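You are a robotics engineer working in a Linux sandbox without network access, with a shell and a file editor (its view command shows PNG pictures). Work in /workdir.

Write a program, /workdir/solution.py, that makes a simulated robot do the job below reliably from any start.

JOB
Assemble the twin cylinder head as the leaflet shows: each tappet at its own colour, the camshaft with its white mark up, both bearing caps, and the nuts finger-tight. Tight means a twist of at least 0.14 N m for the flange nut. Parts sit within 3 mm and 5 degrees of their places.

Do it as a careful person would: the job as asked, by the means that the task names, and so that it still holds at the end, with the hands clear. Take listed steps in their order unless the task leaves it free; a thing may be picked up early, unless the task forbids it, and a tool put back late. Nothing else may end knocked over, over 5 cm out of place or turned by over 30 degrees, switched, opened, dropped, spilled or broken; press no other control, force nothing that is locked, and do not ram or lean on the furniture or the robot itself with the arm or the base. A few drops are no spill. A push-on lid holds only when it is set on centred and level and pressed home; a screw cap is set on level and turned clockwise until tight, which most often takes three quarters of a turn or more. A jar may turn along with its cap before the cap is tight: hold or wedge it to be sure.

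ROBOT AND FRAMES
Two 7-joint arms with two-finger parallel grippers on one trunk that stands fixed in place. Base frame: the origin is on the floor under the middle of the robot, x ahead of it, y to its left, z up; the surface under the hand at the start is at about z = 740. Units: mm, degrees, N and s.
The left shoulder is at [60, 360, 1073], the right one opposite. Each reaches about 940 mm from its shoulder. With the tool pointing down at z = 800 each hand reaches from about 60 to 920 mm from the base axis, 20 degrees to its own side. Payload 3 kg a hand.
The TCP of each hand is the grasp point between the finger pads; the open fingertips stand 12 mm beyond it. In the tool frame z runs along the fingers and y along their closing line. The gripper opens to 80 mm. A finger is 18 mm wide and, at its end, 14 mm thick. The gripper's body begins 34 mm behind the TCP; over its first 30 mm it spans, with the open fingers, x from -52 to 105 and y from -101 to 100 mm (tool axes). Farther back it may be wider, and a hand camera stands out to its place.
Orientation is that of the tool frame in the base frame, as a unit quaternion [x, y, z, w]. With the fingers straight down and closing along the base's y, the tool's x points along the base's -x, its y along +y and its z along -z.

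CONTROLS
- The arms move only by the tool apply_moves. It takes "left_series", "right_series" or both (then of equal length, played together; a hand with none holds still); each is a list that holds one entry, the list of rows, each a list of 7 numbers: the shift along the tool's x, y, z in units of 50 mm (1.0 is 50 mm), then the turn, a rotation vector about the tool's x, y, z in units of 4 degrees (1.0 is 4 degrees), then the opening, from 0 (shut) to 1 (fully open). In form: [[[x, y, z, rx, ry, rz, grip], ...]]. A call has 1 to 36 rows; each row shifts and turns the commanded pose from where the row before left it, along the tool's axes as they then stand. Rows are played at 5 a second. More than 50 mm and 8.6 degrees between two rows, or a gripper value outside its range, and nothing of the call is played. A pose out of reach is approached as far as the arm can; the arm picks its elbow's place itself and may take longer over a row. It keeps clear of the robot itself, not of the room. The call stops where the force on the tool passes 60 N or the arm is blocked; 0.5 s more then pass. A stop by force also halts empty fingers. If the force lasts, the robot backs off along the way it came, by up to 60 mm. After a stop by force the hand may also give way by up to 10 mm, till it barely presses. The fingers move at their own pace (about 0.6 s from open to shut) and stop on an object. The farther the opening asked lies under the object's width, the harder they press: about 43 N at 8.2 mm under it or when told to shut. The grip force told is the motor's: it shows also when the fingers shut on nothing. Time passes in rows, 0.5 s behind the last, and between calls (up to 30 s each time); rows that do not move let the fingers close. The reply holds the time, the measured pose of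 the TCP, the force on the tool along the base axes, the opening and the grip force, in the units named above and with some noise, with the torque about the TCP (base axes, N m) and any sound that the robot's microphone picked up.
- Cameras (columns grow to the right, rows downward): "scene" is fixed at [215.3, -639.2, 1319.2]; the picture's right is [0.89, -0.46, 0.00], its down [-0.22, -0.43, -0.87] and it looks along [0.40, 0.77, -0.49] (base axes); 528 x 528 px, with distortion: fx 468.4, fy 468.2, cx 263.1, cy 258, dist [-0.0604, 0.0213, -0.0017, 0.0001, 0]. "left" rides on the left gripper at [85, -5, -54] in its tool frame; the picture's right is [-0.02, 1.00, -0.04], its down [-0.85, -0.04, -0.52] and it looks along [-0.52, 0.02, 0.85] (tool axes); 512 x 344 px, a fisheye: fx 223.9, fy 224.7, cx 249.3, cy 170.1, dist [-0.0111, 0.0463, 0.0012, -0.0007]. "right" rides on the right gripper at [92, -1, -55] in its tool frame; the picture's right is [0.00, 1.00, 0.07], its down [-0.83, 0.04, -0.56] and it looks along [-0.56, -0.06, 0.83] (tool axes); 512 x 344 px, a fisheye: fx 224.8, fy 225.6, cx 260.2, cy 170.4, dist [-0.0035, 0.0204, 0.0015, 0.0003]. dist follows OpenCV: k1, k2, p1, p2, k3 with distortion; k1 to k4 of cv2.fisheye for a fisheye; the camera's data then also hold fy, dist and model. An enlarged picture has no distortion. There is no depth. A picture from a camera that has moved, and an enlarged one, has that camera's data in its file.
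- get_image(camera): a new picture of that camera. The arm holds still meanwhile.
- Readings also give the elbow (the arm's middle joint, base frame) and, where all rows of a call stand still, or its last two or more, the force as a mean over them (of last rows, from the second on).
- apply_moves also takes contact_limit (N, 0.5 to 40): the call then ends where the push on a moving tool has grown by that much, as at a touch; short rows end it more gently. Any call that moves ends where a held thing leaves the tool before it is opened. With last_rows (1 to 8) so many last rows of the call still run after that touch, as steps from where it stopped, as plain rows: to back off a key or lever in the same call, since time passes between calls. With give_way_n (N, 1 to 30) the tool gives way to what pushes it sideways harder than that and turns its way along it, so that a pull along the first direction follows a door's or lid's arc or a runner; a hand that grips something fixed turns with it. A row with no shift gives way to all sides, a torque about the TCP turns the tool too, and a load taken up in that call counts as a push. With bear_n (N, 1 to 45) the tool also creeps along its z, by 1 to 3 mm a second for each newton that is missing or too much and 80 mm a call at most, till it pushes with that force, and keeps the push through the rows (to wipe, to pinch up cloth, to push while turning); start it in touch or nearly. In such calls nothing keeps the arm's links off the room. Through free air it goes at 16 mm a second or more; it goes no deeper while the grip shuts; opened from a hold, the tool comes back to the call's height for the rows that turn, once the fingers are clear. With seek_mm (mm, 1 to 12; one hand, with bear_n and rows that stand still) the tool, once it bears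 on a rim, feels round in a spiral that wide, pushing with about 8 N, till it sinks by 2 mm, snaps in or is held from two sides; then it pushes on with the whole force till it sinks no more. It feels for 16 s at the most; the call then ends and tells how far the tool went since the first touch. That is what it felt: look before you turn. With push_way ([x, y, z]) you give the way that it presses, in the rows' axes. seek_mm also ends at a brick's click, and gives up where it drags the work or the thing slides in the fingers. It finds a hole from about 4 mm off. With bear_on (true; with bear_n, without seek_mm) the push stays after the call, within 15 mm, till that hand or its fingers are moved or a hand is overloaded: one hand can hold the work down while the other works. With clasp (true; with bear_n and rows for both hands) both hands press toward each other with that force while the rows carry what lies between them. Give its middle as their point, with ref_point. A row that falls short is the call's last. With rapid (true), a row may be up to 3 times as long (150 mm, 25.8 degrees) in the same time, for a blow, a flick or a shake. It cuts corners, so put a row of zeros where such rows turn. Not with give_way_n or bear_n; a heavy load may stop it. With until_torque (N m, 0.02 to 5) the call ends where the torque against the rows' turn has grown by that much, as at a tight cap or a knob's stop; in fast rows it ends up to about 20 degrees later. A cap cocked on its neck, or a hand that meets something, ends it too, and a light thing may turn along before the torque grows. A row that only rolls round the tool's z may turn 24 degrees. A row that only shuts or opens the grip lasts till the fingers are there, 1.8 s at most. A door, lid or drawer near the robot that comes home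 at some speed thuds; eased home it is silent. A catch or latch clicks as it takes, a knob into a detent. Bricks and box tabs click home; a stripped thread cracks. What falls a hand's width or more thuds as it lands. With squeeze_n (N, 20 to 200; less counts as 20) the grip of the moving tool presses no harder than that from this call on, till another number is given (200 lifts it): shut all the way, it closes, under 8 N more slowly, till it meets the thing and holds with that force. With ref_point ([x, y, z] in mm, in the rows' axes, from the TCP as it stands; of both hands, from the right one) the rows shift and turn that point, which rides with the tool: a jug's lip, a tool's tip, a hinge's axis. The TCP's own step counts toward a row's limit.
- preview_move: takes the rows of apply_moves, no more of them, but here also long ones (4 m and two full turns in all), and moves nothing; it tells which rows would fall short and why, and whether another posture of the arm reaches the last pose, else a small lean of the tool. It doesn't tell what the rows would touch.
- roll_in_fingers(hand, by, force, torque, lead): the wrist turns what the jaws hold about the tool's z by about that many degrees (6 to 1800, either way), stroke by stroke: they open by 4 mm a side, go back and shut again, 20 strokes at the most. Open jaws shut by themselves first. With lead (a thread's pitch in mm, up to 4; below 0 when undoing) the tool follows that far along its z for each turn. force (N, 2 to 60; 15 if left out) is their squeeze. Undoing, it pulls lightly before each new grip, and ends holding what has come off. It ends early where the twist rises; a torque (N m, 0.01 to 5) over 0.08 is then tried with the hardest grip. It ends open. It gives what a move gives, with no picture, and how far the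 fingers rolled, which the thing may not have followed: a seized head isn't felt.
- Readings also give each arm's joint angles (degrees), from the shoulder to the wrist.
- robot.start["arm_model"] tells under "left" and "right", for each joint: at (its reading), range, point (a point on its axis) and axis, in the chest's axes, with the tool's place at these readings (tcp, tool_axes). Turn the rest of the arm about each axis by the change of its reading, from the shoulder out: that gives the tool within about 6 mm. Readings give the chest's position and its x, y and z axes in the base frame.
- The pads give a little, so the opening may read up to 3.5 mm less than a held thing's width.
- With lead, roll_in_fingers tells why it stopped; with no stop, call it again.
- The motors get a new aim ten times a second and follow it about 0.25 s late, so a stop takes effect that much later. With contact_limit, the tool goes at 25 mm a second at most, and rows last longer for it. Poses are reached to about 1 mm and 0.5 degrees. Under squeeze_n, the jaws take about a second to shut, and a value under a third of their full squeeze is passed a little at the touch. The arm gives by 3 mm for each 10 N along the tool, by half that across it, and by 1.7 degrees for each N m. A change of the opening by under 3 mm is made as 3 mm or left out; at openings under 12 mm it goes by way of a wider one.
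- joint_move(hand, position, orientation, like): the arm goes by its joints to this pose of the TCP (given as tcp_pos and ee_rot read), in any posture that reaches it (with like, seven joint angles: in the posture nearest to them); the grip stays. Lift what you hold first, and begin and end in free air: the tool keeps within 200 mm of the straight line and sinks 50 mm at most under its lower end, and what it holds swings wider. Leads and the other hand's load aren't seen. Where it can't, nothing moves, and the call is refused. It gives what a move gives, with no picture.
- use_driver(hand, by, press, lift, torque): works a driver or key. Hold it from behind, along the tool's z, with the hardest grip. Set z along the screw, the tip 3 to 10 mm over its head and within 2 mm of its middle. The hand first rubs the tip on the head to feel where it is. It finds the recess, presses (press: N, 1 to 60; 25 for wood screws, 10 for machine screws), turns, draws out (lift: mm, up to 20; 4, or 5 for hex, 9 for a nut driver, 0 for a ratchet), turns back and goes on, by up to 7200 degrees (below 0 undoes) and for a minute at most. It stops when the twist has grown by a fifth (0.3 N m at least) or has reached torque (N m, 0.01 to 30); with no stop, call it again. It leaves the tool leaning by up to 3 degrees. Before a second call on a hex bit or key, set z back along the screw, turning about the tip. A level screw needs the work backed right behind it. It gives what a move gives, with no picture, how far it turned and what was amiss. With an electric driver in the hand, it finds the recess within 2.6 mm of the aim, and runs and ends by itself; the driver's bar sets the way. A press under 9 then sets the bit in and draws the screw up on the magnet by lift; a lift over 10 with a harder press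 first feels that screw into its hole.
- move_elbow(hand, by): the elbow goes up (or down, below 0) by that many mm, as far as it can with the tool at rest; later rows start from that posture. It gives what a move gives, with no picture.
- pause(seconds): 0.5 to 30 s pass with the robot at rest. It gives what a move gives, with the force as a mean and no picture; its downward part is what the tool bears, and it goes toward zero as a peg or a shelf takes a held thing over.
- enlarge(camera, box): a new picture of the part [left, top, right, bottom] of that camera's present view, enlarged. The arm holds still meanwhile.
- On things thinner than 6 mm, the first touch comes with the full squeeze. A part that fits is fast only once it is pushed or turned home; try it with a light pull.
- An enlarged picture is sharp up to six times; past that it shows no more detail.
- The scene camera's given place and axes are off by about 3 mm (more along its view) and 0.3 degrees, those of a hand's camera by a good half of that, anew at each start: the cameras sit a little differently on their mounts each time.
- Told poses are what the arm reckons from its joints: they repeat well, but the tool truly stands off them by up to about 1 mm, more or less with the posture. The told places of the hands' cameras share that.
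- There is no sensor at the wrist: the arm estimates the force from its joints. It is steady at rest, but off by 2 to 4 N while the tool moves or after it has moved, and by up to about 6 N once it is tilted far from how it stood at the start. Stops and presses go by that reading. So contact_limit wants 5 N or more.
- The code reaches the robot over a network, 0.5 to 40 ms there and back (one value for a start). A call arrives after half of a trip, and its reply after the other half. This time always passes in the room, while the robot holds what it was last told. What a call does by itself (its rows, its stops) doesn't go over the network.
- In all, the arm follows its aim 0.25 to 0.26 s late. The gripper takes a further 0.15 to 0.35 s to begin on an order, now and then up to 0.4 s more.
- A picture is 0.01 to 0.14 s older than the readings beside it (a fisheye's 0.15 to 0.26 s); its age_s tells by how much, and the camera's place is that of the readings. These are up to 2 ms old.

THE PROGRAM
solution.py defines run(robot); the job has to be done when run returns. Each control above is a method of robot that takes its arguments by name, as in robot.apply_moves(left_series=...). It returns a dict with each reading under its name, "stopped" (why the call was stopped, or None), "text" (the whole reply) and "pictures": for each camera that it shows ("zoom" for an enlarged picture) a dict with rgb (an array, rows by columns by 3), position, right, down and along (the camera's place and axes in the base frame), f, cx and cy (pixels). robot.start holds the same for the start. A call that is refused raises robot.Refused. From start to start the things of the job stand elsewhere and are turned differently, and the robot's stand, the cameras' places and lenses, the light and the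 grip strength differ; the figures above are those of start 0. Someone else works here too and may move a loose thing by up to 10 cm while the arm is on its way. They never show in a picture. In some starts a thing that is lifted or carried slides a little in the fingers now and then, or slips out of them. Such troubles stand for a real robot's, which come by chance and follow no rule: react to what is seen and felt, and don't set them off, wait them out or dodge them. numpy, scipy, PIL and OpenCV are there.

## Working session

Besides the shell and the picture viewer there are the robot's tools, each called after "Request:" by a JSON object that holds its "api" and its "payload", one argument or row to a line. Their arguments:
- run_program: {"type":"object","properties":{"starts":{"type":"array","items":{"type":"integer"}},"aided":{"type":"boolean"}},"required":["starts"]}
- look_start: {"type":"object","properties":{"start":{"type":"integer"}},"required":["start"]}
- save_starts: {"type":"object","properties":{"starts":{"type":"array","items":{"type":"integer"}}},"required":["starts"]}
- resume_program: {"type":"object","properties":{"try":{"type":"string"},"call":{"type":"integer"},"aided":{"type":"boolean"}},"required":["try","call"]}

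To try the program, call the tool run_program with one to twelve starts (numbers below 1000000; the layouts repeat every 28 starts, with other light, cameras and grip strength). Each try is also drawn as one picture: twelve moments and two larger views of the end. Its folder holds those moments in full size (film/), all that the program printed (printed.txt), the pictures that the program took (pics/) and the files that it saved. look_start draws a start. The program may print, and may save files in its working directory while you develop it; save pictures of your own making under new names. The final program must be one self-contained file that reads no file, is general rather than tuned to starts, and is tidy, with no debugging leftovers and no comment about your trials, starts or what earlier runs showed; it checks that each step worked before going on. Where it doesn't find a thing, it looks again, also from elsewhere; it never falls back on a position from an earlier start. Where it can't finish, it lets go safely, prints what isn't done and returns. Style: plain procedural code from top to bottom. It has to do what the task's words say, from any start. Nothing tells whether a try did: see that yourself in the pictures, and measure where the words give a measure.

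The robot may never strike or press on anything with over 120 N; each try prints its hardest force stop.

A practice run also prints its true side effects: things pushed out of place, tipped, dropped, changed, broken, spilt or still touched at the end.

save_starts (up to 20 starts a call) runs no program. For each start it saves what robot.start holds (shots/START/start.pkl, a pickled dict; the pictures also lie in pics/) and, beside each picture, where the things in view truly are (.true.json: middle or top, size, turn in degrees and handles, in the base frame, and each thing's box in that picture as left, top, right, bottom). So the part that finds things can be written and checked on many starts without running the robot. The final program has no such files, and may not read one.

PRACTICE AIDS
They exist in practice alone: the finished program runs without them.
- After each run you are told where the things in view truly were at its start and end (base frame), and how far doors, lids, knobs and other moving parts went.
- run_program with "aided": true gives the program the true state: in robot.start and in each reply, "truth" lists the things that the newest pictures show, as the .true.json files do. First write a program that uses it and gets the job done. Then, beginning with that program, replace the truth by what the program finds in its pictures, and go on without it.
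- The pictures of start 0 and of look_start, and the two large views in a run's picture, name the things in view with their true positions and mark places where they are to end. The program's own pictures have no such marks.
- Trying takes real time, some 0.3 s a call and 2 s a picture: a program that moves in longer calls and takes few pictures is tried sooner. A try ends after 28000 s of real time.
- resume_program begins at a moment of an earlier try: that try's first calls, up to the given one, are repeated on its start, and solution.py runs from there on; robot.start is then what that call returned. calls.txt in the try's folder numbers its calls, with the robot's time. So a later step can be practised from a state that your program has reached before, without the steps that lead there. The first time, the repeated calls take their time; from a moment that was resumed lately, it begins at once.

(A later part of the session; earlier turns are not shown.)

```bash
cd /workdir && cat src/e_motion.py src/f_survey.py
```

```text
# ---------------------------------------------------------------- the arms and their cameras


def read_tool(reading, hand):
    pose = frame(reading[hand + "_tcp_pos"])
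    pose[:3, :3] = Rotation.from_quat(reading[hand + "_ee_rot"]).as_matrix()
    return pose


def new_arm(robot, hand):
    """An arm's state: aim is the pose it was last told, tool the one it reached.

    sense is the way its last joint turns the hand, twist the middle of that joint's range.
    """
    start, joints = robot.start, robot.start["arm_model"][hand]
    tool, lens = read_tool(start, hand), make_view(robot.get_image(camera=hand)["pictures"][hand])
    shoulder = start["chest position"] + np.array(joints["point"][0]) @ np.array(start["chest axes"])
    sense = -np.sign(np.dot(joints["axis"][6], joints["tool_axes"][2]))
    return SimpleNamespace(
        robot=robot, hand=hand, shoulder=shoulder, sense=sense, twist=sense * np.mean(joints["range"][6]),
        aim=tool, tool=tool, joints=start[hand + "_joint angles"], opening=80.0, gap=80.0, part=None, held=None,
        lens=lens, told_mount=inverse(tool) @ lens["pose"], mount=inverse(tool) @ lens["pose"],
        parking=tool_frame(shoulder + (270, 160 * np.sign(shoulder[1]), 50)))


def note(arm, reply, resync=False):
    """Take in a reply. The aim is drawn toward the reached place, so the next move makes up the miss."""
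    arm.tool = read_tool(reply, arm.hand)
    arm.joints, arm.gap = reply[arm.hand + "_joint angles"], reply[arm.hand + "_finger_gap"]
    if arm.opening == 0 and "left the tool" in (reply["stopped"] or ""):
        arm.gap = 0.0
    arrived = not reply["stopped"] and distance(arm.tool, arm.aim) < 9 and turn_between(arm.tool, arm.aim) < 2.2
    arm.aim = shifted(arm.aim, 0.6 * (arm.tool - arm.aim)[:3, 3]) if arrived and not resync else arm.tool
    return arrived


def rows_through(arm, poses):
    """The argument of apply_moves that leads through these poses."""
    rows = []
    for before, after in zip([arm.aim] + poses, poses):
        step = inverse(before) @ after
        turn = Rotation.from_matrix(step[:3, :3]).as_rotvec(degrees=True)
        rows.append(np.r_[step[:3, 3] / 50, turn / 4, arm.opening / 80].tolist())
    return {arm.hand + "_series": [rows]}


def play(arm, poses, **options):
    """Move through the poses, one a row; tells whether the hand got to the last."""
    for first in range(0, len(poses), 36):
        batch = poses[first:first + 36]
        reply = arm.robot.apply_moves(**rows_through(arm, batch), **options)
        arm.aim = batch[-1]
        if not note(arm, reply):
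            return False
    return True


def rows_for(start, goal, step):
    """How many rows a move takes at this many mm a row."""
    return max(distance(start, goal) / step, turn_between(start, goal) / 8)


def eased(rows):
    """Fractions of a move, one a row, so that it starts and ends gently."""
    count = max(1, int(np.ceil(1.5 * rows)))
    share = np.arange(1, count + 1) / count
    return share ** 2 * (3 - 2 * share)


def line(start, goal, step):
    return [blend(start, goal, part) for part in eased(rows_for(start, goal, step))]


def move(arm, goal, step=20, **options):
    """Move in a straight line; tells whether the hand got there."""
    return play(arm, line(arm.aim, goal, step) + [goal], **options)


def move_exactly(arm, goal, step=4, tolerance=0.45):
    """Move with a light touch, and again until the hand stands right; false if it met something."""
    for _ in range(4):
        if not move(arm, goal, step, contact_limit=9):
            return False
        if np.linalg.norm((goal - arm.tool)[:3, 3] * (1, 1, 0.5)) < tolerance:
            break
    return True


def withdraw(arm, goal):
    """Lift the hand away from the work, in a second go if a part that settles has ended the first."""
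    if not move(arm, goal, 8):
        move(arm, goal, 8)


def set_fingers(arm, opening):
    arm.opening = float(np.clip(opening, 0, 80))
    play(arm, [arm.aim] * 3)


def to_polar(arm, pose):
    """Azimuth, radius and height about the shoulder, and the tool's twist, pitch and roll."""
    x, y, _ = pose[:3, 3] - arm.shoulder
    azimuth = np.degrees(np.arctan2(y, x))
    yaw = np.degrees(np.arctan2(-pose[0, 1], pose[1, 1]))
    return np.array([azimuth, np.hypot(x, y), pose[2, 3], arm.twist + wrap(yaw - azimuth - arm.twist),
                     *lean_for(pose[2, :3])])


def stance(arm):
    """The hand's present polar place, its twist counted the way that the last joint has gone."""
    polar, turned = to_polar(arm, arm.aim), arm.sense * arm.joints[6]
    polar[3] = turned + wrap(polar[3] - turned)
    return polar


def from_polar(arm, polar):
    azimuth, radius, z, twist, pitch, roll = polar
    return tool_frame(apply(frame(arm.shoulder * (1, 1, 0), azimuth), (radius, 0, z)), azimuth + twist, pitch, roll)


def lean_for(direction):
    """The pitch and roll at which this direction of the tool points up."""
    x, y, z = direction
    return np.degrees([np.arctan2(x, -z), np.arcsin(np.clip(y, -1, 1))])


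def wrist_points(arm, pose):
    """The middle of the wrist, then more points inside its housing and the forearm."""
    behind = pose[:3, 3] - 207 * pose[:3, 2]
    forearm = unit(unit((behind - arm.shoulder) * (1, 1, 0)) - 0.9 * UP)
    outward = unit(forearm - pose[:3, 2] * (forearm @ pose[:3, 2]))
    axes = np.array([outward, np.cross(outward, pose[:3, 2]), forearm])
    return behind - block((88,), (0, 40, 80), (0, 60, 120)) @ axes


def strain(arm, pose):
    """0 where the arm stands at ease, 1 and more where it cannot reach."""
    x, y, _ = pose[:3, 3] - 207 * pose[:3, 2] - arm.shoulder
    twist = wrap(np.degrees(np.arctan2(-pose[0, 1], pose[1, 1]) - np.arctan2(y, x)) - arm.twist)
    wrist = wrist_points(arm, pose)[0] - arm.shoulder
    nearest = np.linalg.norm(np.r_[wrist[:2], max(wrist[2], 0)])
    return max(0.0, (np.linalg.norm(wrist) - 630) / 75, (290 - nearest) / 60, (abs(twist) - 110) / 42)


def sweep(arm, stops, step):
    """A smooth way through polar places, which keeps the wrist within its range."""
    poses = [from_polar(arm, stop) for stop in stops]
    rows = np.cumsum([0] + [rows_for(start, goal, step) + 1e-6 for start, goal in zip(poses, poses[1:])])
    return [from_polar(arm, [np.interp(part * rows[-1], rows, column) for column in stops.T])
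            for part in eased(rows[-1])]


def known_things(world, without=None):
    """The models and poses of all that is known and not in a hand."""
    held = [arm.part for arm in world.arms] + [without]
    return world.fixtures + [(part.model, part.pose) for part in world.parts
                             if not any(part is other for other in held)]


def clearance(points, things, limit=25):
    """The least room between the points and the things, up to a limit."""
    for model, pose in things:
        local = apply(inverse(pose), points)
        local = local[within(local, model["corners"], limit)]
        for solid in model["solids"] if len(local) else ():
            near = local[within(local, solid["corners"], max(limit, 0))]
            if len(near):
                limit = min(limit, (near @ solid["planes"][:, :3].T + solid["planes"][:, 3]).max(1).min())
    return limit


def within(points, corners, margin):
    return ((points > corners.min(0) - margin) & (points < corners.max(0) + margin)).all(1)


def room_for(world, arm, points, pose, without=None, limit=10):
    """The room that the wrist and these points of the hand have at a pose; none if they reach the table."""
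    for cloud, radius in ((apply(pose, points), 0), (wrist_points(arm, pose), 62)):
        if cloud[:, 2].min() - radius < world.table + 1:
            return 0
        limit = clearance(cloud, known_things(world, without), limit + radius) - radius
    return limit


def body_of(arm, opening):
    return hand_points(arm.mount[:3, 3], opening)


def climb(world, arm, body, stops):
    """For each polar place in turn, the height that clears everything up to there."""
    heights = [world.table + 75]
    for stop in stops:
        z = max(heights[-1], stop[2])
        while room_for(world, arm, body, at_height(from_polar(arm, stop), z), limit=20) < 18:
            z += 10
        heights.append(z)
    return np.array(heights[1:])


def route(world, arm, goal):
    """A low way up, over everything and down to the goal, and how many of its poses are well clear."""
    first, last = stance(arm), to_polar(arm, goal)
    stops = np.linspace(first, last, 2 + int(distance(arm.aim, goal) / 25 + np.abs(last - first)[3:].sum() / 15))
    body = body_of(arm, max(arm.gap, arm.opening))
    if arm.part:
        body = np.vstack([body, apply(arm.held, arm.part.model["edges"][:, :3])])
        stops[:, 2] = stops[:, 2].min()
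    heights = np.minimum(climb(world, arm, body, stops), climb(world, arm, body, stops[::-1])[::-1])
    stops[:, 2] = ndimage.grey_dilation(heights, structure=-20.0 * np.maximum(abs(np.arange(-15, 16)) - 1, 0))
    step = 22 if arm.part else 38
    up = line(arm.aim, from_polar(arm, stops[0]), step) + sweep(arm, stops, step)
    down = line(up[-1], goal, step)
    clear = list(itertools.takewhile(lambda pose: room_for(world, arm, body, pose) > 9, down))
    return up + down, len(up + clear)


def travel(world, arm, goal):
    """Follow the route to the goal, feeling the way where room is short; tells whether the hand got there."""
    way, clear = route(world, arm, goal)
    if not play(arm, way[:clear] + [way[clear - 1]]):
        return False
    return clear == len(way) or move(arm, goal, 8, contact_limit=12)


def make_way(world, arm):
    """Park every hand but this one."""
    for other in world.arms:
        if other is not arm and distance(other.aim, other.parking) > 30:
            travel(world, other, other.parking)


def can_follow(world, arm, goal):
    """Park the other hand and ask whether this one can travel to the goal."""
    make_way(world, arm)
    way, _ = route(world, arm, goal)
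    try:
        reply = arm.robot.preview_move(**rows_through(arm, way[::-(len(way) // 36 + 1)][::-1]))
    except arm.robot.Refused:
        return False
    return not any("fall short" in key for key in reply)


def picture(world, arm, point, radius, without=None):
    """An enlarged view of the room round a point; what else is known may hide things in it."""
    ball = point + radius * unit(shell((-1, 1), (-1, 1), (-1, 1), 0.5))
    pixels = project(dict(arm.lens, pose=arm.tool @ arm.mount), ball)
    middle, (height, _, _) = arm.lens["cx"], arm.lens["rgb"].shape
    low = np.clip(pixels.min(0), (middle - 210, 0), (middle + 190, height - 20))
    high = np.clip(pixels.max(0), low + 20, (middle + 210, height))
    reply = arm.robot.enlarge(camera=arm.hand, box=[int(value) for value in (*low, *high)])
    view = make_view(reply["pictures"]["zoom"])
    view["tool"] = view["pose"] @ inverse(arm.told_mount)
    view["pose"] = view["tool"] @ arm.mount
    view["fingers"] = [(finger_model(arm.gap), view["tool"])]
    view["screens"] = view["fingers"] + known_things(world, without)
    if arm.part and arm.part is not without:
        view["screens"].append((arm.part.model, view["tool"] @ arm.held))
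    return view


def calibrate_camera(world, arm):
    """Find where the camera truly sits from how it sees the open fingers."""
    for opening in (80, 60, 40):
        set_fingers(arm, opening)
        view = dict(picture(world, arm, arm.tool[:3, 3], opening / 2 + 16), pose=arm.mount, screens=[])
        error, score = fit(finger_model(arm.gap), np.eye(4), [view], (3, 3, 3, 0.05, 0.05, 0.05),
                           (5, 3, 1.5, 0.8), pivot=arm.mount[:3, 3])
        if score > 0.7:
            arm.mount = inverse(error) @ arm.mount
            return


def go_and_see(world, eye, target, arms=None):
    """Bring a camera as near to the eye point as an arm allows, facing the target; gives that arm."""
    options = []
    for arm, back, yaw, pitch in itertools.product(arms or world.arms, (0, -60, 60, -120, 120, 200, 300, 400),
                                                   range(-180, 180, 20), (0, 12, 24)):
        place = eye - back * unit((eye - arm.shoulder) * (1, 1, 0))
        pose = tool_frame(place, yaw, pitch) @ frame(-arm.mount[:3, 3])
        askew = angle_between(target - place, pose[:3, :3] @ (-0.36, 0, 0.93))
        effort = strain(arm, pose)
        if effort < 0.9:
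            switch = distance(arm.aim, arm.parking) < 30
            cost = abs(back) / 20 + (askew / 12) ** 2 + 2 * effort + turn_between(arm.parking, pose) / 50 + switch
            options.append((cost, arm, pose))
    options = ((arm, pose) for _, arm, pose in sorted(options, key=lambda option: option[0])
               if room_for(world, arm, body_of(arm, 80), pose, limit=25) > 20)
    for arm, pose in itertools.islice(options, 0, 40, 4):
        arm.opening = 80.0
        if can_follow(world, arm, pose) and travel(world, arm, pose):
            return arm
    raise RuntimeError("no hand gets to where it could see the work")


# ---------------------------------------------------------------- getting to know the work place

ROUGH_TABLE_Z = 740.0  # serves until the head is measured
EYE_HEIGHT = 420
STATIONS = ((0, -130), (-270, -70), (270, -70), (200, 90), (-200, 90), (0, 110), (430, -20), (-430, -20),
            (150, -220), (-150, -220), (400, 220), (-400, 220), (620, 60), (-620, 60))
NEEDED = {"tappet": 4, "camshaft": 1, "cap": 2, "nut": 4}


def over_head(world, x, y, z=0):
    return apply(world.head, (x, y, z))


def spot_head(world, model):
    """Look over the table from one place after another until the head shows."""
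    for x, y in itertools.product((490, 620, 380), (130, -130, 400, -400)):
        target = np.array([x + 70, y, world.table])
        arm = go_and_see(world, np.array([x, y, world.table + EYE_HEIGHT]), target)
        view = picture(world, arm, target, 250)
        pose, score = find_head(model, view, world.table)
        if score > 0.35:
            return pose, view
    raise RuntimeError("the cylinder head is nowhere to be seen")


def measure_head(world):
    """Find the head's pose, the scale of the set, the colours' order and the leaflet."""
    model = head_model()
    pose, first = spot_head(world, model)
    arm = min(world.arms, key=lambda arm: np.linalg.norm(arm.shoulder - pose[:3, 3]))
    close, wide = [], []
    for x, y in ((-150, -90), (150, -90), (130, 70), (-130, 70)):
        middle = apply(pose, (0, 0, RIM_Z))
        go_and_see(world, apply(pose, (x, y, 0)) + EYE_HEIGHT * UP, apply(pose, (x / 2, 70, 0)), [arm])
        close.append(dict(picture(world, arm, middle, 150), arm=arm))
        wide.append(picture(world, arm, apply(pose, (x / 2, 70, 0)), 290))
        starts = [magnified(pose, factor, first["pose"][:3, 3]) for factor in np.arange(0.94, 1.07, 0.02)]
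        pose, _ = max((fit(model, start, [first] + close, (5, 5, 10, 0, 0, 2, 0.04), (8, 5, 3))
                       for start in starts), key=lambda result: result[1])
    pose, score = fit(model, pose, close, (3, 3, 5, 0, 0, 1, 0.02), (3, 1.5, 1.5))
    world.colours = [max((colour_at(view, apply(pose, patch_points(x))) for view in close),
                         key=lambda result: result[1])[0] for x in BORE_X]
    if score < 0.3 or set(world.colours) != set(COLOURS):
        raise RuntimeError("the cylinder head does not look as expected")
    world.scale, world.table, world.bare_head = pose[2, 2], pose[2, 3], close
    world.head = magnified(pose, 1 / world.scale, pose[:3, 3])
    world.models = {name: scaled(make(), world.scale) for name, make in (
        ("head", head_model), ("rest", rest_model), ("tappet", tappet_model), ("camshaft", camshaft_model),
        ("cap", cap_model), ("nut", nut_model))}
    world.fixtures.append((world.models["head"], world.head))
    measure_leaflet(world, wide)


def measure_leaflet(world, views):
    """Add the leaflet to the things that the hands must keep clear of."""
    light = np.zeros(GRID.shape[:2], bool)
    for view in views:
        view["screens"] = view["fingers"] + world.fixtures
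        bare = map_table(world, view)
        palest = view["log"].min(2)
        if bare.any():
            white = (palest > np.median(palest[bare]) + 0.5) & ~silhouette(view, view["screens"], 4)
            light |= on_grid(view, white, world.table)
    rough = find_leaflet(world.head, light & ~world.bare)
    if rough is None:
        return
    pose, score = fit(leaflet_model(), rough, views, (15, 10, 2, 1, 0, 3, 0.04), (30, 15, 8, 4))
    scale = np.linalg.norm(pose[:3, 0])
    if score > 0.4:
        world.fixtures.append((scaled(leaflet_model(4), scale), magnified(pose, 1 / scale, pose[:3, 3])))
    else:
        world.fixtures.append((leaflet_model(25), rough))


def map_table(world, view):
    """Add the bare table that a view shows to the map; gives its pixels."""
    round_head = apply(world.head, lattice((-250, 250), (-140, 80), (0, 0), 10).reshape(-1, 3))
    bare = bare_pixels(view, np.vstack([round_head, GRID[world.bare] + world.table * UP]))
    world.bare |= on_grid(view, bare, world.table)
    return bare


def add_part(world, kind, pose, view):
    part = SimpleNamespace(kind=kind, model=world.models[kind], pose=pose, seated=False)
    part.colour = tappet_colour(part, view)
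    world.parts.append(part)


def forget(world, part, doubtful=False):
    """Strike a loose part off the list, so that it is looked for anew."""
    world.parts = [other for other in world.parts if other is not part or part.seated]
    world.last_seen = np.r_[part.pose[:2, 3], world.table]
    if doubtful:
        world.doubts.append(part.pose)


def is_mirage(world, pose):
    """Whether a part seen at this very place has come to nothing time and again."""
    return sum(distance(doubt, pose) < 6 for doubt in world.doubts) >= 3


def missing(world):
    return [kind for kind, count in NEEDED.items() if sum(part.kind == kind for part in world.parts) < count]


def find_camshaft(world, arm, view, bare):
    """Look for the camshaft at the large spots of a view, on its rest and on the head."""
    model = world.models["camshaft"]
    spots = list(large_spots(view, odd_pixels(view, bare), world.table + 28)[:3])
    if world.rest is not None:
        spots += [apply(world.rest, (0, 0, REST_Z * world.scale)), over_head(world, 0, 0, SADDLE_Z * world.scale)]
    for spot in spots:
        pose, score = find_long_thing(model, view, spot, 70)
        if score > 0.2:
            close = picture(world, arm, apply(pose, SHAFT_MIDDLE), 160)
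            pose, score = fit_camshaft(model, pose, close)
            if score > 0.36:
                add_part(world, "camshaft", pose, close)
                return


def find_rest(world, arm, view, bare):
    """Add the camshaft's rest to the things that the hands must keep clear of."""
    spots = [part.pose[:3, 3] for part in world.parts if part.kind == "camshaft"]
    for spot in spots + list(large_spots(view, odd_pixels(view, bare), world.table)[:2]):
        spot = np.r_[spot[:2], world.table]
        if in_picture(view, spot, 40):
            pose, score = find_long_thing(world.models["rest"], picture(world, arm, spot, 170), spot, 100)
            if score > 0.48:
                world.rest = pose
                world.fixtures.append((world.models["rest"], pose))
                return


def look_over_table(world, arm, target, radius):
    """From where the hand stands, map the table round a target and name what lies there."""
    view = picture(world, arm, target, radius)
    bare = map_table(world, view)
    if "camshaft" in missing(world):
        find_camshaft(world, arm, view, bare)
    if world.rest is None and "camshaft" not in missing(world):
        view["screens"] = view["fingers"] + known_things(world)
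        find_rest(world, arm, view, bare)
    models = {kind: world.models[kind] for kind in ("tappet", "cap", "nut")}
    tried = []
    while set(missing(world)) & set(models) and len(tried) < 18:
        view["screens"] = view["fingers"] + known_things(world)
        spots = [spot for spot in small_spots(view, odd_pixels(view, bare), world.table)
                 if np.linalg.norm(spot - target) < radius and all(np.linalg.norm(spot - old) > 22 for old in tried)]
        if not spots:
            return
        tried.append(spots[0])
        close = picture(world, arm, spots[0] + 10 * UP, 75)
        found = identify(models, close, spots[0], 30)
        if found and found[0] in missing(world) and not is_mirage(world, found[1]):
            add_part(world, *found, close)


def look_as_before(world, earlier, point, radius):
    """A new picture from where an earlier one was taken."""
    arm = earlier["arm"]
    arm.opening = 80.0
    make_way(world, arm)
    travel(world, arm, earlier["tool"])
    return picture(world, arm, point, radius)


def search_head(world):
    """Look for missing parts on and round the head, by what has changed since it was bare."""
    middle = over_head(world, 0, 0, RIM_Z * world.scale)
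    views = [look_as_before(world, earlier, middle, 150) for earlier in world.bare_head]
    known = [(part.model, part.pose) for part in world.parts]
    changes = [new_edges(view, earlier, middle[2] - 20) * ~silhouette(view, known, 4)
               for view, earlier in zip(views, world.bare_head)]
    blots = [cv2.GaussianBlur(change, (0, 0), 3) for change in changes]
    for spot in changed_spots(world.head, views, changes)[:5]:
        kinds = [kind for kind in missing(world) if kind != "camshaft"]
        if not kinds:
            return
        near = spot + ring(8, 6)
        shown = [in_sight(view, near).mean() * sample(view, near, blot).mean() for view, blot in zip(views, blots)]
        pair = []
        for k in np.argsort(shown)[-2:]:
            close = look_as_before(world, world.bare_head[k], spot, 60)
            pair.append(dict(close, unchanged=sample(views[k], level_under(close, spot[2]), blots[k])[..., 0] < 0.05))
        for kind in kinds:
            pose = find_tumbled(kind, world.models[kind], pair, spot)
            if pose is not None and not is_mirage(world, pose):
                add_part(world, kind, pose, pair[1])
                break


def survey(world):
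    """Look for every part that is not accounted for, first where one was last seen."""
    stations = [over_head(world, x, y) for x, y in STATIONS]
    if world.last_seen is not None:
        stations = sorted(stations + [world.last_seen], key=lambda at: np.linalg.norm(at - world.last_seen))
    for count, station in enumerate(stations, 1):
        if not missing(world):
            return
        try:
            arm = go_and_see(world, station + EYE_HEIGHT * UP, station)
        except RuntimeError:
            continue
        look_over_table(world, arm, station, 240)
        if count == (2 if world.last_seen is not None else len(stations)) and missing(world):
            search_head(world)
```

```bash
cd /workdir && cat src/g_plan.py src/z_run.py
```

```text
# ---------------------------------------------------------------- planning a grip

HOVER = 60
LEAD = 1.25
ENTRY = {"tappet": 14.5, "camshaft": 15.5, "cap": 33.7, "nut": 15.7}  # a part engages this high over its seat
GUIDED = {"tappet": 7, "camshaft": 2, "cap": 20, "nut": 11}  # and may be let go from this high


def list_seats(world):
    """The parts' places in the leaflet's order, each with all poses at which its part fits."""
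    places = [("tappet", colour, (x, 0, FLOOR_Z + 0.5 + TAPPET_HEIGHT / 2), 15)
              for x, colour in zip(BORE_X, world.colours)]
    places += [("camshaft", None, (0, 0, SADDLE_Z), 360)]
    places += [("cap", None, (x, 0, SADDLE_Z + 0.3 + CAP_HEIGHT / 2), 180) for x in (-SADDLE_X, SADDLE_X)]
    places += [("nut", None, (x, y, SADDLE_Z + 0.6 + CAP_HEIGHT + NUT_HEIGHT / 2), 15)
               for x in (-SADDLE_X, SADDLE_X) for y in (STUD_Y, -STUD_Y)]
    return [SimpleNamespace(kind=kind, colour=colour, part=None, done=False, offset=np.eye(4),
                            poses=[world.head @ frame(np.multiply(place, world.scale), yaw)
                                   for yaw in range(0, 360, step)])
            for kind, colour, place, step in places]


def pinches(world, part):
    """Ways to pinch a part: a cost, the point between the pads, their closing line's yaw and roll, a twist.

    With a twist the hand stands askew, and the part turns into line as the fingers shut.
    """
    up = part.pose[2, 2]
    endwise = [(5, (0, 0, 0), side * UP) for side in (-1, 1)]
    if part.kind == "tappet":
        ways = [(0, (0, 0, 8 * up), across) for across in ring(1, 0, count=24)] + endwise
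    elif part.kind == "nut":
        ways = [(k % 2 * 1.5, (0, 0, 2.5 * up), across)
                for k, across in enumerate(ring(1, 0, count=12, phase=30))] + endwise
    elif part.kind == "camshaft":
        ways = [(cost, (x, 0, 0), across) for x, cost in ((0, 0), (-40, 2))
                for across in ring(1, 0, count=24)[:, [2, 0, 1]]]
    else:
        ways = [(abs(y) / 8, (0, y, 4 * up), across) for across in ring(1, 0, count=4)[:, [0, 2, 1]]
                for y in ((-20, 20) if abs(across[2]) > 0.5 else (0, -20, 20, -27, 27))]
        ways += [(4, (0, 0, 4 * up), (0, side, 0)) for side in (-1, 1)]
    result = []
    for cost, point, across in ways:
        x, y, z = part.pose[:3, :3] @ across
        yaw, roll = np.degrees([np.arctan2(-x, y), np.arcsin(np.clip(z, -1, 1))])
        turns_into_line = part.kind == "cap" or part.kind != "camshaft" and abs(up) < 0.85
        twists = [0, -20, 20, -35, 35] if turns_into_line else [0]
        along_head = wrap(heading(world.head) - yaw, 90)
        if part.kind != "camshaft" and abs(along_head) <= max(twists) + 15:
            twists.append(along_head)
        result += [(cost + abs(twist) / 8 + (twist != 0), apply(part.pose, np.multiply(point, world.scale)),
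                    yaw, roll, twist) for twist in twists if abs(roll) < 35]
    return result


def span(model, held):
    """How wide a held part is between the pads."""
    points = apply(held, model["edges"][:, :3])
    return 2 * abs(points[(abs(points[:, 0]) < 9.5) & (points[:, 2] < 12.5), 1]).max(initial=0)


def table_lean(kind, held):
    """The pitch and roll, as far as the table allows, that bring a held part nearest to upright."""
    up = held[:3, 2]
    level = np.cross(held[:3, 0 if kind == "camshaft" else 1], (0, 1, 0))
    if kind in ("cap", "camshaft") and np.linalg.norm(level) > 0.7 and up[2] > -0.3:
        up = (0, np.copysign(1, up[1]), 0) - np.sign(level[2]) * level
    return np.clip(lean_for(up), (-26, -27), (42, 27))


def drawn_back(tool, by=HOVER):
    """The hand's pose farther up, along the faces of its pads."""
    return shifted(tool, by * unit(UP - tool[2, 1] * tool[:3, 1]))


def distrust(world, arm, pose):
    """A cost for poses like those at which this hand has failed."""
    count = sum(other is arm and distance(pose, failed) < 40 and turn_between(pose, failed) < 25
                for other, failed in world.failures)
    return (0, 3, 10, 40, np.inf)[min(count, 4)]


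def plan_seating(world, arm, part, held, seat):
    """The cost of seating a part that is held like this, and its pose there, or None if it cannot be done."""
    if angle_between(held[:3, 2], -UP) > 50 or part.colour != seat.colour:
        return np.inf, None
    body, options = body_of(arm, span(part.model, held) + 6), []
    for pose in seat.poses:
        tool = shifted(pose @ inverse(held), (GUIDED[part.kind] - 2) * world.scale * UP)
        effort = strain(arm, tool)
        if effort < (1.4 if arm.part else 1):
            turn = turn_between(arm.aim, tool) / 60 if arm.part else 0
            options.append((4 * effort + turn + distrust(world, arm, tool), pose, tool))
    best = np.inf, None
    for cost, pose, tool in sorted(options, key=lambda option: option[0]):
        if cost >= best[0] - 0.5:
            break
        room = room_for(world, arm, body, tool, part)
        cost += max(0, 5 - room) / 2
        if room > 1 and cost < best[0]:
            best = cost, pose
    return best


def list_grips(world, part):
    """Every grip on a part that an arm can reach, with a first guess at its cost."""
    grips = []
    pitches = (0, 12, -12, 24, -24, 34, -30, 42, -38, 49)
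    for (cost, point, yaw, roll, twist), pitch in itertools.product(pinches(world, part), pitches):
        below = {"nut": 5.5, "camshaft": 10}.get(part.kind, 7) * world.scale
        beyond = max(3, (below - 9 * abs(np.sin(np.radians(pitch)))) / np.cos(np.radians(pitch)))
        square, tool = (tool_frame(point, yaw + turn, pitch, roll) @ frame((0, 0, beyond - 12)) for turn in (0, twist))
        held = inverse(square) @ part.pose
        width = span(part.model, inverse(tool) @ part.pose)
        tilt_left = angle_between((tool_frame(point, 0, *table_lean(part.kind, held)) @ held)[:3, 2], UP)
        cost += (max(pitch, -2 * pitch) + abs(roll)) / 12 + tilt_left / 3
        for arm in world.arms:
            effort = strain(arm, tool)
            if effort < 1 and width < 77.5:
                detour = turn_between(arm.aim, tool) / 70 + (distance(arm.aim, arm.parking) < 30)
                total = cost + 4 * effort + detour + distrust(world, arm, tool)
                grips += [SimpleNamespace(arm=arm, part=part, tool=shifted(tool, -shallow * tool[:3, 2]),
                                          held=shifted(held, shallow * UP), opening=min(80, width + 2 * margin),
                                          checked=False, cost=total + extra)
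                          for margin, shallow, extra in ((5, 0, 0), (2.2, 0, 2), (2.2, 3, 8))]
    return grips


def further_cost(world, seat, grip):
    """What a grip costs in room, in sight of the part and in the work that follows."""
    arm, part = grip.arm, grip.part
    room = room_for(world, arm, body_of(arm, grip.opening), grip.tool, part)
    if room < 1:
        return np.inf
    view = dict(arm.lens, pose=drawn_back(grip.tool) @ arm.mount, screens=known_things(world, part))
    unseen = 1 - in_sight(view, apply(part.pose, part.model["edges"][::5, :3]) + UP).mean()
    cost, seated = plan_seating(world, arm, part, grip.held, seat)
    return (10 - room) / 3 + 12 * unseen + (12 if seated is None else cost)


def plan_grip(world, parts, seat):
    """The cheapest grip that the robot can carry out; parts that allow none have to be found anew."""
    grips = [grip for part in parts for grip in list_grips(world, part)]
    while grips:
        grips.sort(key=lambda grip: -grip.cost)
        grip = grips.pop()
        if not grip.checked:
            grip.cost, grip.checked = grip.cost + further_cost(world, seat, grip) - 1.5, True
            grips += [grip] if np.isfinite(grip.cost) else []
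        elif can_follow(world, grip.arm, grip.tool):
            return grip
        else:
            grips = [other for other in grips if other.arm is not grip.arm or other.part is not grip.part
                     or turn_between(other.tool, grip.tool) > 10]
    for part in parts:
        forget(world, part, doubtful=True)
    return None


# ---------------------------------------------------------------- the job


def align_camshaft(world):
    """Turn the white mark up again if the work on the bearings has rolled the camshaft."""
    seat = next(seat for seat in world.seats if seat.kind == "camshaft")
    for _ in range(3):
        error = seat_error(world, None, seat.part, seat)
        if error is None or error[1] < 2.8:
            return
        arm = pick(world, [seat.part], seat)
        if arm:
            pose = arm.tool @ arm.held
            upright = pose @ frame(roll=-np.degrees(np.arctan2(pose[2, 1], pose[2, 2])))
            move(arm, upright @ inverse(pose) @ arm.aim, 1, contact_limit=20)
            let_go(arm)


def retighten(world):
    """Go over the nuts twice more, since each one eases its neighbour on the cap as it comes tight."""
    for seat in [seat for seat in world.seats if seat.kind == "nut"] * 2:
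        seat.done = False
        seat.done = tighten(world, stand_over_nut(world, seat.part), seat.part, seat, snug=True)


def inspect(world):
    """Look over the finished head; a part that has left its place counts as not done."""
    arm = go_and_see(world, over_head(world, 0, -60, 380), over_head(world, 0, 0, SADDLE_Z))
    for seat in world.seats:
        if seat.done and seat.kind != "tappet":
            seat.offset = locate_head(world, arm, seat)
            seat.done = is_home(seat_error(world, arm, seat.part, seat))


def clear_hands(world):
    """Lower what a hand still holds until it is borne, let go of it and park both hands."""
    for arm in world.arms:
        if arm.part and holds(arm):
            move(arm, at_height(arm.aim, world.table), 5, contact_limit=8)
            let_go(arm, HOVER)
    make_way(world, None)


def new_world(robot):
    """What is known of the work place.

    bare maps the free table, fixtures are models to keep clear of, failures are poses at which
    a hand has failed and doubts are poses at which a part did not turn out to be.
    """
    return SimpleNamespace(arms=[new_arm(robot, hand) for hand in ("left", "right")], table=ROUGH_TABLE_Z,
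                           bare=np.zeros(GRID.shape[:2], bool), fixtures=[], parts=[], seats=[],
                           failures=[], doubts=[], rest=None, last_seen=None)


def assemble(world):
    for arm in world.arms:
        calibrate_camera(world, arm)
    measure_head(world)
    world.seats = list_seats(world)
    survey(world)
    for kind, seats in itertools.groupby(world.seats, lambda seat: seat.kind):
        for seat in seats:
            install(world, seat)
        if kind in ("cap", "nut"):
            align_camshaft(world)
    retighten(world)
    inspect(world)


def run(robot):
    world = new_world(robot)
    try:
        assemble(world)
    except (RuntimeError, ValueError, cv2.error, robot.Refused) as trouble:
        print("Stopped:", trouble)
    undone = [f"{seat.colour or ''} {seat.kind}".strip() for seat in world.seats if not seat.done]
    if undone or not world.seats:
        print("Not fitted:", ", ".join(undone) or "all parts")
    else:
        print("The cylinder head is assembled.")
    clear_hands(world)
```

```bash
cd /workdir && cat src/h_handle.py
```

```text
# ---------------------------------------------------------------- handling a part


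def views_of(world, arm, part, pose):
    """Close pictures of a part; the camshaft needs two."""
    if part.kind == "camshaft":
        return [picture(world, arm, apply(pose, (x * world.scale, 0, 0)), 58, part) for x in (-95, 45)]
    return [picture(world, arm, pose[:3, 3], np.linalg.norm(part.model["corners"], axis=1).max() + 14, part)]


def look_again(world, arm, part):
    """Measure a loose part from close by; one that is no longer there is forgotten."""
    views, pose = views_of(world, arm, part, part.pose), part.pose
    if part.kind != "camshaft":
        foot = np.r_[pose[:2, 3], apply(pose, part.model["corners"])[:, 2].min()]
        _, pose = identify({part.kind: part.model}, views[0], foot, 10) or (None, pose)
    pose = refit(part, pose, views, (3, 3, 1, 1, 1, 4))
    if pose is None or not looks_right(part.kind, part.model, pose, views[0]):
        print(f"A {part.kind} does not show where it was seen before.")
        forget(world, part, doubtful=True)
        return False
    either_way = part.kind == "tappet" and tappet_end(part.model, pose, views[0])[1] is None
    part.pose = end_for_end(pose) if either_way and pose[:3, 2] @ part.pose[:3, 2] < 0 else pose
    part.colour = tappet_colour(part, views[0])
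    return True


def holds(arm):
    """Whether there is still something between the shut fingers."""
    return arm.gap > 5


def measure_held(world, arm):
    """See how the part sits in the fingers; tells whether it shows there.

    One picture tells little about depth, so that is measured only if the part has slid.
    """
    if not holds(arm):
        return False
    views = views_of(world, arm, arm.part, arm.tool @ arm.held)
    tool = views[0]["tool"]
    expected = tool @ arm.held
    x, _, z = (arm.held - arm.mount)[:3, 3]
    axes = (tool @ frame(pitch=np.degrees(np.arctan2(x, z))))[:3, :3]
    pose = refit(arm.part, expected, views, (3, 1, 3, 1.9, 5, 1.9), axes)
    if pose is None:
        return False
    if abs((pose - expected)[:3, 3] @ axes[:, 0]) < 1 and angle_between(pose[:3, 2], expected[:3, 2]) < 3:
        pose, _ = fit(arm.part.model, shifted(pose, (expected - pose)[:3, 3]), views,
                      (1, 1, 0.15, 0.5, 0.5, 0.5), (2, 1, 1), axes)
    arm.held = inverse(tool) @ pose
    return True


def let_go(arm, rise=35):
    """Open the fingers a little and lift them off; a cap that stands on an edge is nudged over first."""
    part, arm.part = arm.part, None
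    part.pose = arm.tool @ arm.held
    set_fingers(arm, arm.gap + 8)
    if part.kind == "cap" and part.pose[2, 2] < 0.7:
        move(arm, shifted(arm.aim, -20 * unit(part.pose[:3, 2] * (1, 1, 0))), 3, contact_limit=8)
    withdraw(arm, drawn_back(arm.aim, rise))


def pick(world, parts, seat):
    """Grip one of the parts; gives the arm that holds it, or None."""
    grip = plan_grip(world, parts, seat)
    for _ in range(3):
        if grip is None:
            return None
        arm, part, hover = grip.arm, grip.part, drawn_back(grip.tool)
        arm.opening = grip.opening
        if not (travel(world, arm, hover) and look_again(world, arm, part) and part.colour in (seat.colour, None)):
            break
        grip = plan_grip(world, [part], seat)
        if grip is None or grip.arm is not arm or turn_between(hover, grip.tool) > 45:
            continue
        arm.opening = grip.opening
        if travel(world, arm, drawn_back(grip.tool)) and move_exactly(arm, grip.tool, 7, 0.9):
            set_fingers(arm, 0)
            arm.part, arm.held = part, inverse(arm.tool) @ grip.tool @ grip.held
            arm.held[1, 3] = grip.held[1, 3]
            if arm.gap < span(part.model, grip.held) + 3.5 and measure_held(world, arm):
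                return arm
            arm.part = None
            set_fingers(arm, grip.opening)
        withdraw(arm, drawn_back(grip.tool))
        break
    world.failures.append((arm, drawn_back(hover, -HOVER)))
    return None


def places_to_set_down(world, arm, seat):
    """Poses of the hand that lay its part on free table, or the camshaft on its rest, with their costs."""
    part, options = arm.part, []
    body = body_of(arm, arm.gap + 8)
    if part.kind == "camshaft" and world.rest is not None:
        options += [(0, world.rest @ frame((0, 0, REST_Z * world.scale), yaw, 0, roll) @ inverse(arm.held))
                    for yaw in (0, 180) for roll in range(0, 360, 10)]
    free = CELL * ndimage.distance_transform_edt(ndimage.binary_closing(world.bare))[::6, ::6]
    free -= np.linalg.norm(part.model["corners"], axis=1).max()
    spots = [(3 + max(0, 70 - room) / 10 + np.linalg.norm(spot[:2] - arm.tool[:2, 3]) / 150
              + 4 * max(strain(hand, tool_frame(spot + world.table * UP)) for hand in world.arms), spot)
             for spot, room in zip(GRID[::6, ::6][free > 25], free[free > 25])]
    for yaw in range(0, 360, 30):
        tool = tool_frame(world.table * UP, yaw, *table_lean(part.kind, arm.held))
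        lowest = min(apply(tool @ arm.held, part.model["corners"])[:, 2].min(), apply(tool, body)[:, 2].min() - 2)
        options += [(cost, shifted(tool, spot + (world.table - lowest) * UP)) for cost, spot in spots]
    aligned = part.kind == "camshaft"
    return [(cost + 5 * strain(arm, tool) + turn_between(arm.aim, tool) / 90 + distrust(world, arm, tool)
             + aligned * turn_between(tool @ arm.held, seat.poses[0]) / 15, tool) for cost, tool in options]


def set_down(world, arm, seat):
    """Lay the part down, as near upright as can be, unless it has slipped out; it is then looked for anew."""
    part = arm.part
    part.pose = arm.tool @ arm.held
    body = body_of(arm, arm.gap + 8)
    others = [(other.model, other.pose) for other in world.parts if other is not part]
    tools = (tool for _, tool in sorted(places_to_set_down(world, arm, seat), key=lambda option: option[0])
             if room_for(world, arm, body, tool) > 3
             and clearance(apply(tool @ arm.held, part.model["edges"][:, :3]), others, 40) > 30)
    for tool in itertools.islice(tools, 0, 60, 5):
        if holds(arm) and can_follow(world, arm, tool) and travel(world, arm, shifted(tool, 35 * UP)):
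            move(arm, tool, 4, contact_limit=8)
            if distance(arm.tool, tool) < 12:
                let_go(arm, HOVER)
                break
    if arm.part and holds(arm):
        raise RuntimeError(f"there is no place to lay the {part.kind} down")
    print(f"A {part.kind}", "has slipped out of the fingers." if arm.part else "was laid down for a new grip.")
    arm.part = None
    forget(world, part)


def locate_head(world, arm, seat):
    """How far the head stands off its known place, as this camera sees it from here."""
    point = seat.poses[0][:3, 3]
    view = picture(world, arm, point, 120 if seat.kind == "camshaft" else 70)
    pose, score = fit(world.models["head"], world.head, [view], (1.5, 1.5, 1.5, 0.2, 0.2, 0.3), (3, 1.5, 1),
                      pivot=point)
    return pose @ inverse(world.head) if score > 0.25 else np.eye(4)


def line_up(world, arm, seat):
    """Bring the held part right over its seat; gives the hand's pose that would seat it, or None."""
    lift = (ENTRY[seat.kind] * world.scale + 8) * UP
    offset = None
    for _ in range(5):
        _, seated = plan_seating(world, arm, arm.part, arm.held, seat)
        if seated is None:
            return None
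        goal = (np.eye(4) if offset is None else offset) @ seated @ inverse(arm.held)
        hover = shifted(goal, lift)
        if offset is not None and distance(arm.tool, hover) < 12 and turn_between(arm.tool, hover) < 4:
            move_exactly(arm, shifted(hover, -4 * UP))
            seat.offset = offset
            return goal if holds(arm) else None
        if can_follow(world, arm, goal) and travel(world, arm, shifted(hover, 4 * UP)) and measure_held(world, arm):
            offset = locate_head(world, arm, seat)
            continue
        if holds(arm):
            world.failures.append((arm, goal))
        if not measure_held(world, arm):
            return None
    return None


def lower_in(world, arm, seat, goal):
    """Lower the part as far as the fingers have room; tells whether its seat now guides it."""
    body, guided = body_of(arm, arm.gap + 8), GUIDED[seat.kind] * world.scale
    lifts = np.arange(7 * world.scale if seat.kind == "nut" else -0.5, guided - 1, 0.5)
    margin = 4.5 if seat.kind == "cap" else 1.5
    lift = next((lift for lift in lifts if room_for(world, arm, body, shifted(goal, lift * UP)) > margin), lifts[-1])
    if not move(arm, shifted(goal, lift * UP), 3, contact_limit=9) and arm.tool[2, 3] > goal[2, 3] + guided:
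        move(arm, at_height(arm.aim, goal[2, 3] + lift), 1.5, contact_limit=12)
    if seat.kind != "camshaft" and arm.tool[2, 3] > goal[2, 3] + guided and holds(arm):
        play(arm, [arm.aim] * 3, bear_n=8, seek_mm=3, push_way=(-arm.aim[2, :3]).tolist())
    return holds(arm) and arm.tool[2, 3] < goal[2, 3] + guided


def see_camshaft(world, part, place):
    """The pose of the camshaft in its bearings, seen from above, or None."""
    arm = go_and_see(world, place[:3, 3] + 260 * UP, place[:3, 3])
    view = picture(world, arm, apply(place, SHAFT_MIDDLE), 150, part)
    pose, score = fit_camshaft(part.model, place, view)
    if score < 0.33:
        return None
    return refit(part, shifted(pose, (place - pose)[:3, 3]), [view], (1, 1, 0.5, 1.9, 1.9, 1))


def see_small_part(world, arm, part, place):
    """The pose of a part that is somewhere between its seat and where it was let go, or None."""
    views = views_of(world, arm, part, blend(place, part.pose, 0.5))
    poses = (refit(part, at_height(place, z), views, (0.2, 0.2, 3, 1.9, 1.9, 1.9))
             for z in np.arange(place[2, 3] + 2, part.pose[2, 3] + 8, 6))
    return next((pose for pose in poses if pose is not None), None)


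def seat_error(world, arm, part, seat):
    """Look at a part in its seat; gives how high it stands and how far it is tilted, or None."""
    place = seat.offset @ min(seat.poses, key=lambda pose: turn_between(pose, part.pose))
    pose = see_camshaft(world, part, place) if part.kind == "camshaft" else see_small_part(world, arm, part, place)
    if pose is None:
        return None
    part.pose = pose
    return pose[2, 3] - place[2, 3], angle_between(pose[:3, 2], place[:3, 2])


def is_home(error):
    return error is not None and error[0] < 2 and error[1] < 4.5


def press_home(arm, part):
    """Push on the top of a part with the shut fingers."""
    start = arm.aim
    set_fingers(arm, 0)
    move(arm, shifted(start, (part.pose - start)[:3, 3] * (1, 1, 0)), 5, contact_limit=8)
    move(arm, at_height(arm.aim, part.pose[2, 3] - ENTRY[part.kind] / 2), 3, contact_limit=15)
    withdraw(arm, at_height(arm.aim, start[2, 3]))
    set_fingers(arm, 40)


def insert(world, arm, seat):
    """Put the held part into its seat and let go; tells whether that came about."""
    for _ in range(3):
        goal = line_up(world, arm, seat)
        if goal is None:
            return False
        if lower_in(world, arm, seat, goal):
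            let_go(arm)
            return True
        move(arm, at_height(arm.aim, goal[2, 3] + ENTRY[seat.kind] + 12), 4)
        world.failures.append((arm, goal))
    return False


def sits_well(world, arm, part, seat):
    """Check a part that was let go in its seat, and press it home if it stands high."""
    error = seat_error(world, arm, part, seat)
    if error and error[0] > 2:
        press_home(arm, part)
        error = seat_error(world, arm, part, seat)
    if error is None:
        forget(world, part)
    return is_home(error)


def stand_over_nut(world, nut):
    """Bring a hand upright over a nut, its pads facing two flats and its wrist free to turn; gives that arm."""
    options = []
    for arm, yaw in itertools.product(world.arms, range(-5, 355, 60)):
        tool = tool_frame(nut.pose[:3, 3] + 35 * UP, heading(nut.pose) + yaw)
        effort = max(strain(arm, tool @ frame(yaw=turn)) for turn in (0, 45, 90))
        detour = abs(to_polar(arm, tool) - stance(arm))[3] / 90 + distance(arm.aim, tool) / 150
        options.append((4 * effort + detour + distrust(world, arm, tool), arm, tool))
    for _, arm, tool in sorted(options, key=lambda option: option[0]):
        arm.opening = 24.0
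        if can_follow(world, arm, tool) and travel(world, arm, tool):
            return arm
    raise RuntimeError("no hand gets to a nut to turn it")


def run_down(arm):
    """Roll the nut between the fingers until its twist rises."""
    for _ in range(3):
        reply = arm.robot.roll_in_fingers(hand=arm.hand, by=900, lead=LEAD, torque=0.18)
        note(arm, reply, resync=True)
        if reply["stopped"]:
            return


def twist_home(arm):
    """Turn a nut with the hardest grip; tells whether it came to a stand.

    The torque reading is too coarse for so light a twist. But the nut's corners wedge the pads apart
    only once it takes all that the fingers can give, which is well over 0.14 N m.
    """
    set_fingers(arm, 0)
    gaps = [arm.gap]
    while gaps[-1] < min(gaps) + 0.65 and len(gaps) < 18:
        play(arm, [arm.aim @ frame(yaw=turn) for turn in (2, 4, 6, 6)])
        gaps.append(arm.gap)
    set_fingers(arm, 24)
    return gaps[-1] >= min(gaps) + 0.65


def tighten(world, arm, nut, seat, snug=False):
    """Run a nut down its stud, unless it is snug already, and twist it home; false if it has left the stud."""
    tight = False
    for _ in range(12):
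        seat.offset = locate_head(world, arm, seat)
        error = seat_error(world, arm, nut, seat)
        if error is None:
            forget(world, nut)
            return False
        if tight and is_home(error):
            return True
        arm = stand_over_nut(world, nut)
        hover, stud = arm.aim, locate_head(world, arm, seat) @ seat.poses[0]
        flats = at_height(shifted(hover, (stud - hover)[:3, 3]), nut.pose[2, 3] + 12 - 3 * world.scale)
        if not move_exactly(arm, flats):
            world.failures.append((arm, hover))
        elif snug:
            snug, tight = False, twist_home(arm)
        else:
            run_down(arm)
            snug, tight = True, False
        withdraw(arm, at_height(arm.aim, hover[2, 3]))
    raise RuntimeError("a nut does not come tight")


def loose_parts(world, seat):
    """The loose parts for this seat; else tappets that hide their colour."""
    if seat.kind in missing(world):
        survey(world)
    for colour in (seat.colour, None):
        parts = [part for part in world.parts if (part.kind, part.colour, part.seated) == (seat.kind, colour, False)]
        if parts:
            return parts
    raise RuntimeError(f"a {seat.kind} is nowhere to be seen")


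def install(world, seat):
    """Fetch a part for a seat and fit it, starting over whenever a step fails."""
    world.failures, world.doubts = [], []
    for _ in range(16):
        arm = pick(world, loose_parts(world, seat), seat)
        if arm is None:
            continue
        part = arm.part
        if not insert(world, arm, seat):
            set_down(world, arm, seat)
        elif (tighten if seat.kind == "nut" else sits_well)(world, arm, part, seat):
            seat.part, seat.done, part.seated = part, True, True
            return
    raise RuntimeError(f"a {seat.kind} does not go into its place")
```

```bash
cd /workdir && ls runs | tail -30; ls runs/042_start18 runs/042_start18/pics | head -40; ls shots | head -50; cat w/set.py; cat w/build.sh; ls w
```

```text
038_start196
038_start197
038_start198
038_start199
038_start200
038_start201
038_start202
039_start198
040_start203
040_start204
040_start205
040_start206
041_start204
041_start206
042_start14
042_start15
042_start16
042_start17
042_start18
042_start19
042_start20
042_start21
042_start22
042_start23
042_start24
042_start25
043_start16
043_start18
043_start21
043_start23
runs/042_start18:
calls.txt
film
film.png
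pics
printed.txt
solution.py

runs/042_start18/pics:
000_left.json
000_left.png
000_right.json
000_right.png
000_scene.json
000_scene.png
001_left.json
001_left.png
002_right.json
002_right.png
004_zoom.json
004_zoom.png
006_zoom.json
006_zoom.png
011_zoom.json
011_zoom.png
017_zoom.json
017_zoom.png
018_zoom.json
018_zoom.png
021_zoom.json
021_zoom.png
022_zoom.json
022_zoom.png
026_zoom.json
026_zoom.png
027_zoom.json
027_zoom.png
031_zoom.json
031_zoom.png
032_zoom.json
0
1
10
11
12
13
2
28
29
3
30
31
32
33
34
35
36
37
38
39
4
40
41
5
56
57
58
59
6
60
61
7
8
9
from dev import *
import pickle
def samples(G,old=True):
    g=type('g',(),G)
    for s in (29,35,36):
        d=pickle.load(open(f'/workdir/runs/021_start{s}/data.pkl','rb'));w=pickle.load(open(f'/workdir/runs/021_start{s}/world.pkl','rb'))
        for x in d:
            if x['tag'] in('far','near'):
                rgb=x['rgb'].astype(np.float32);x['log']=np.log(rgb+.25*float(np.median(rgb))+6)
                x['screens']=[(G['finger_model'](x['gap']),x['tool'])]+w.fixtures+[(p.model,p.pose) for p in w.parts]
                yield s,x['tag'],x,x['thing'],w.scale,w.table
    HP=pickle.load(open('/workdir/w/head.pkl','rb'))
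    for s in (HP if old else ()):
        T=truth0(s)
        for v in views(G,s,''):
            if v['tag'].split()[0] in('far','hover') and 'cam' not in v['tag'] and 'head' not in v['tag']:
                t=min(T,key=lambda t:np.linalg.norm(np.array(t['centre'])-v['X']))
                if np.linalg.norm(np.array(t['centre'])-v['X'])<20: yield s,v['tag'].split()[0],v,t,HP[s][2,2],HP[s][2,3]
#!/bin/bash
cd /workdir; cat src/*.py > solution.py; for f in "$@"; do cat w/$f.py >> solution.py; done; python3 -c "import solution"
R20.pkl
base.py
base2.py
build.sh
cal.pkl
collect011.py
debug.py
dev.py
e1.py
e2.py
e3.py
e4.py
e5.py
e6.py
e7.py
ed.py
ev.sh
f_86_0.png
f_86_2.png
f_86_3.png
f_88_0.png
f_90_0.png
f_92_2.png
f_93_2.png
f_95_2.png
head.pkl
lg.sh
m2.png
mont.py
nut.sh
p_84_0.pkl
p_84_1.pkl
p_84_2.pkl
p_85_0.pkl
p_85_1.pkl
p_86_1.pkl
p_87_0.pkl
p_87_1.pkl
p_87_2.pkl
p_88_1.pkl
p_88_2.pkl
p_89_0.pkl
p_89_1.pkl
p_90_1.pkl
p_91_0.pkl
p_91_1.pkl
p_92_0.pkl
p_92_1.pkl
p_92_3.pkl
p_93_0.pkl
p_93_1.pkl
p_93_3.pkl
p_94_0.pkl
p_94_1.pkl
p_94_2.pkl
p_95_0.pkl
p_95_1.pkl
p_95_3.pkl
quick.py
refine.py
set.py
src_026
src_028
src_037
src_040
src_042
t1.py
t10.py
t11.py
t12.py
t13.py
t14.py
t15.py
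t16.py
t17.py
t18.py
t19.py
t2.py
t20.py
t21.py
t22.py
t23.py
t24.py
t25.py
t26.py
t27.py
t28.py
t29.py
t3.py
t30.py
t31.py
t32.py
t33.py
t34.py
t35.py
t36.py
t37.py
t38.py
t39.py
t4.py
t40.py
t5.py
t6.py
t7.py
t8.py
t9.py
truth.py
which
x1.py
x2.py
x3.py
x4.py
x5.py
x6.py
x7.py
x8.py
```

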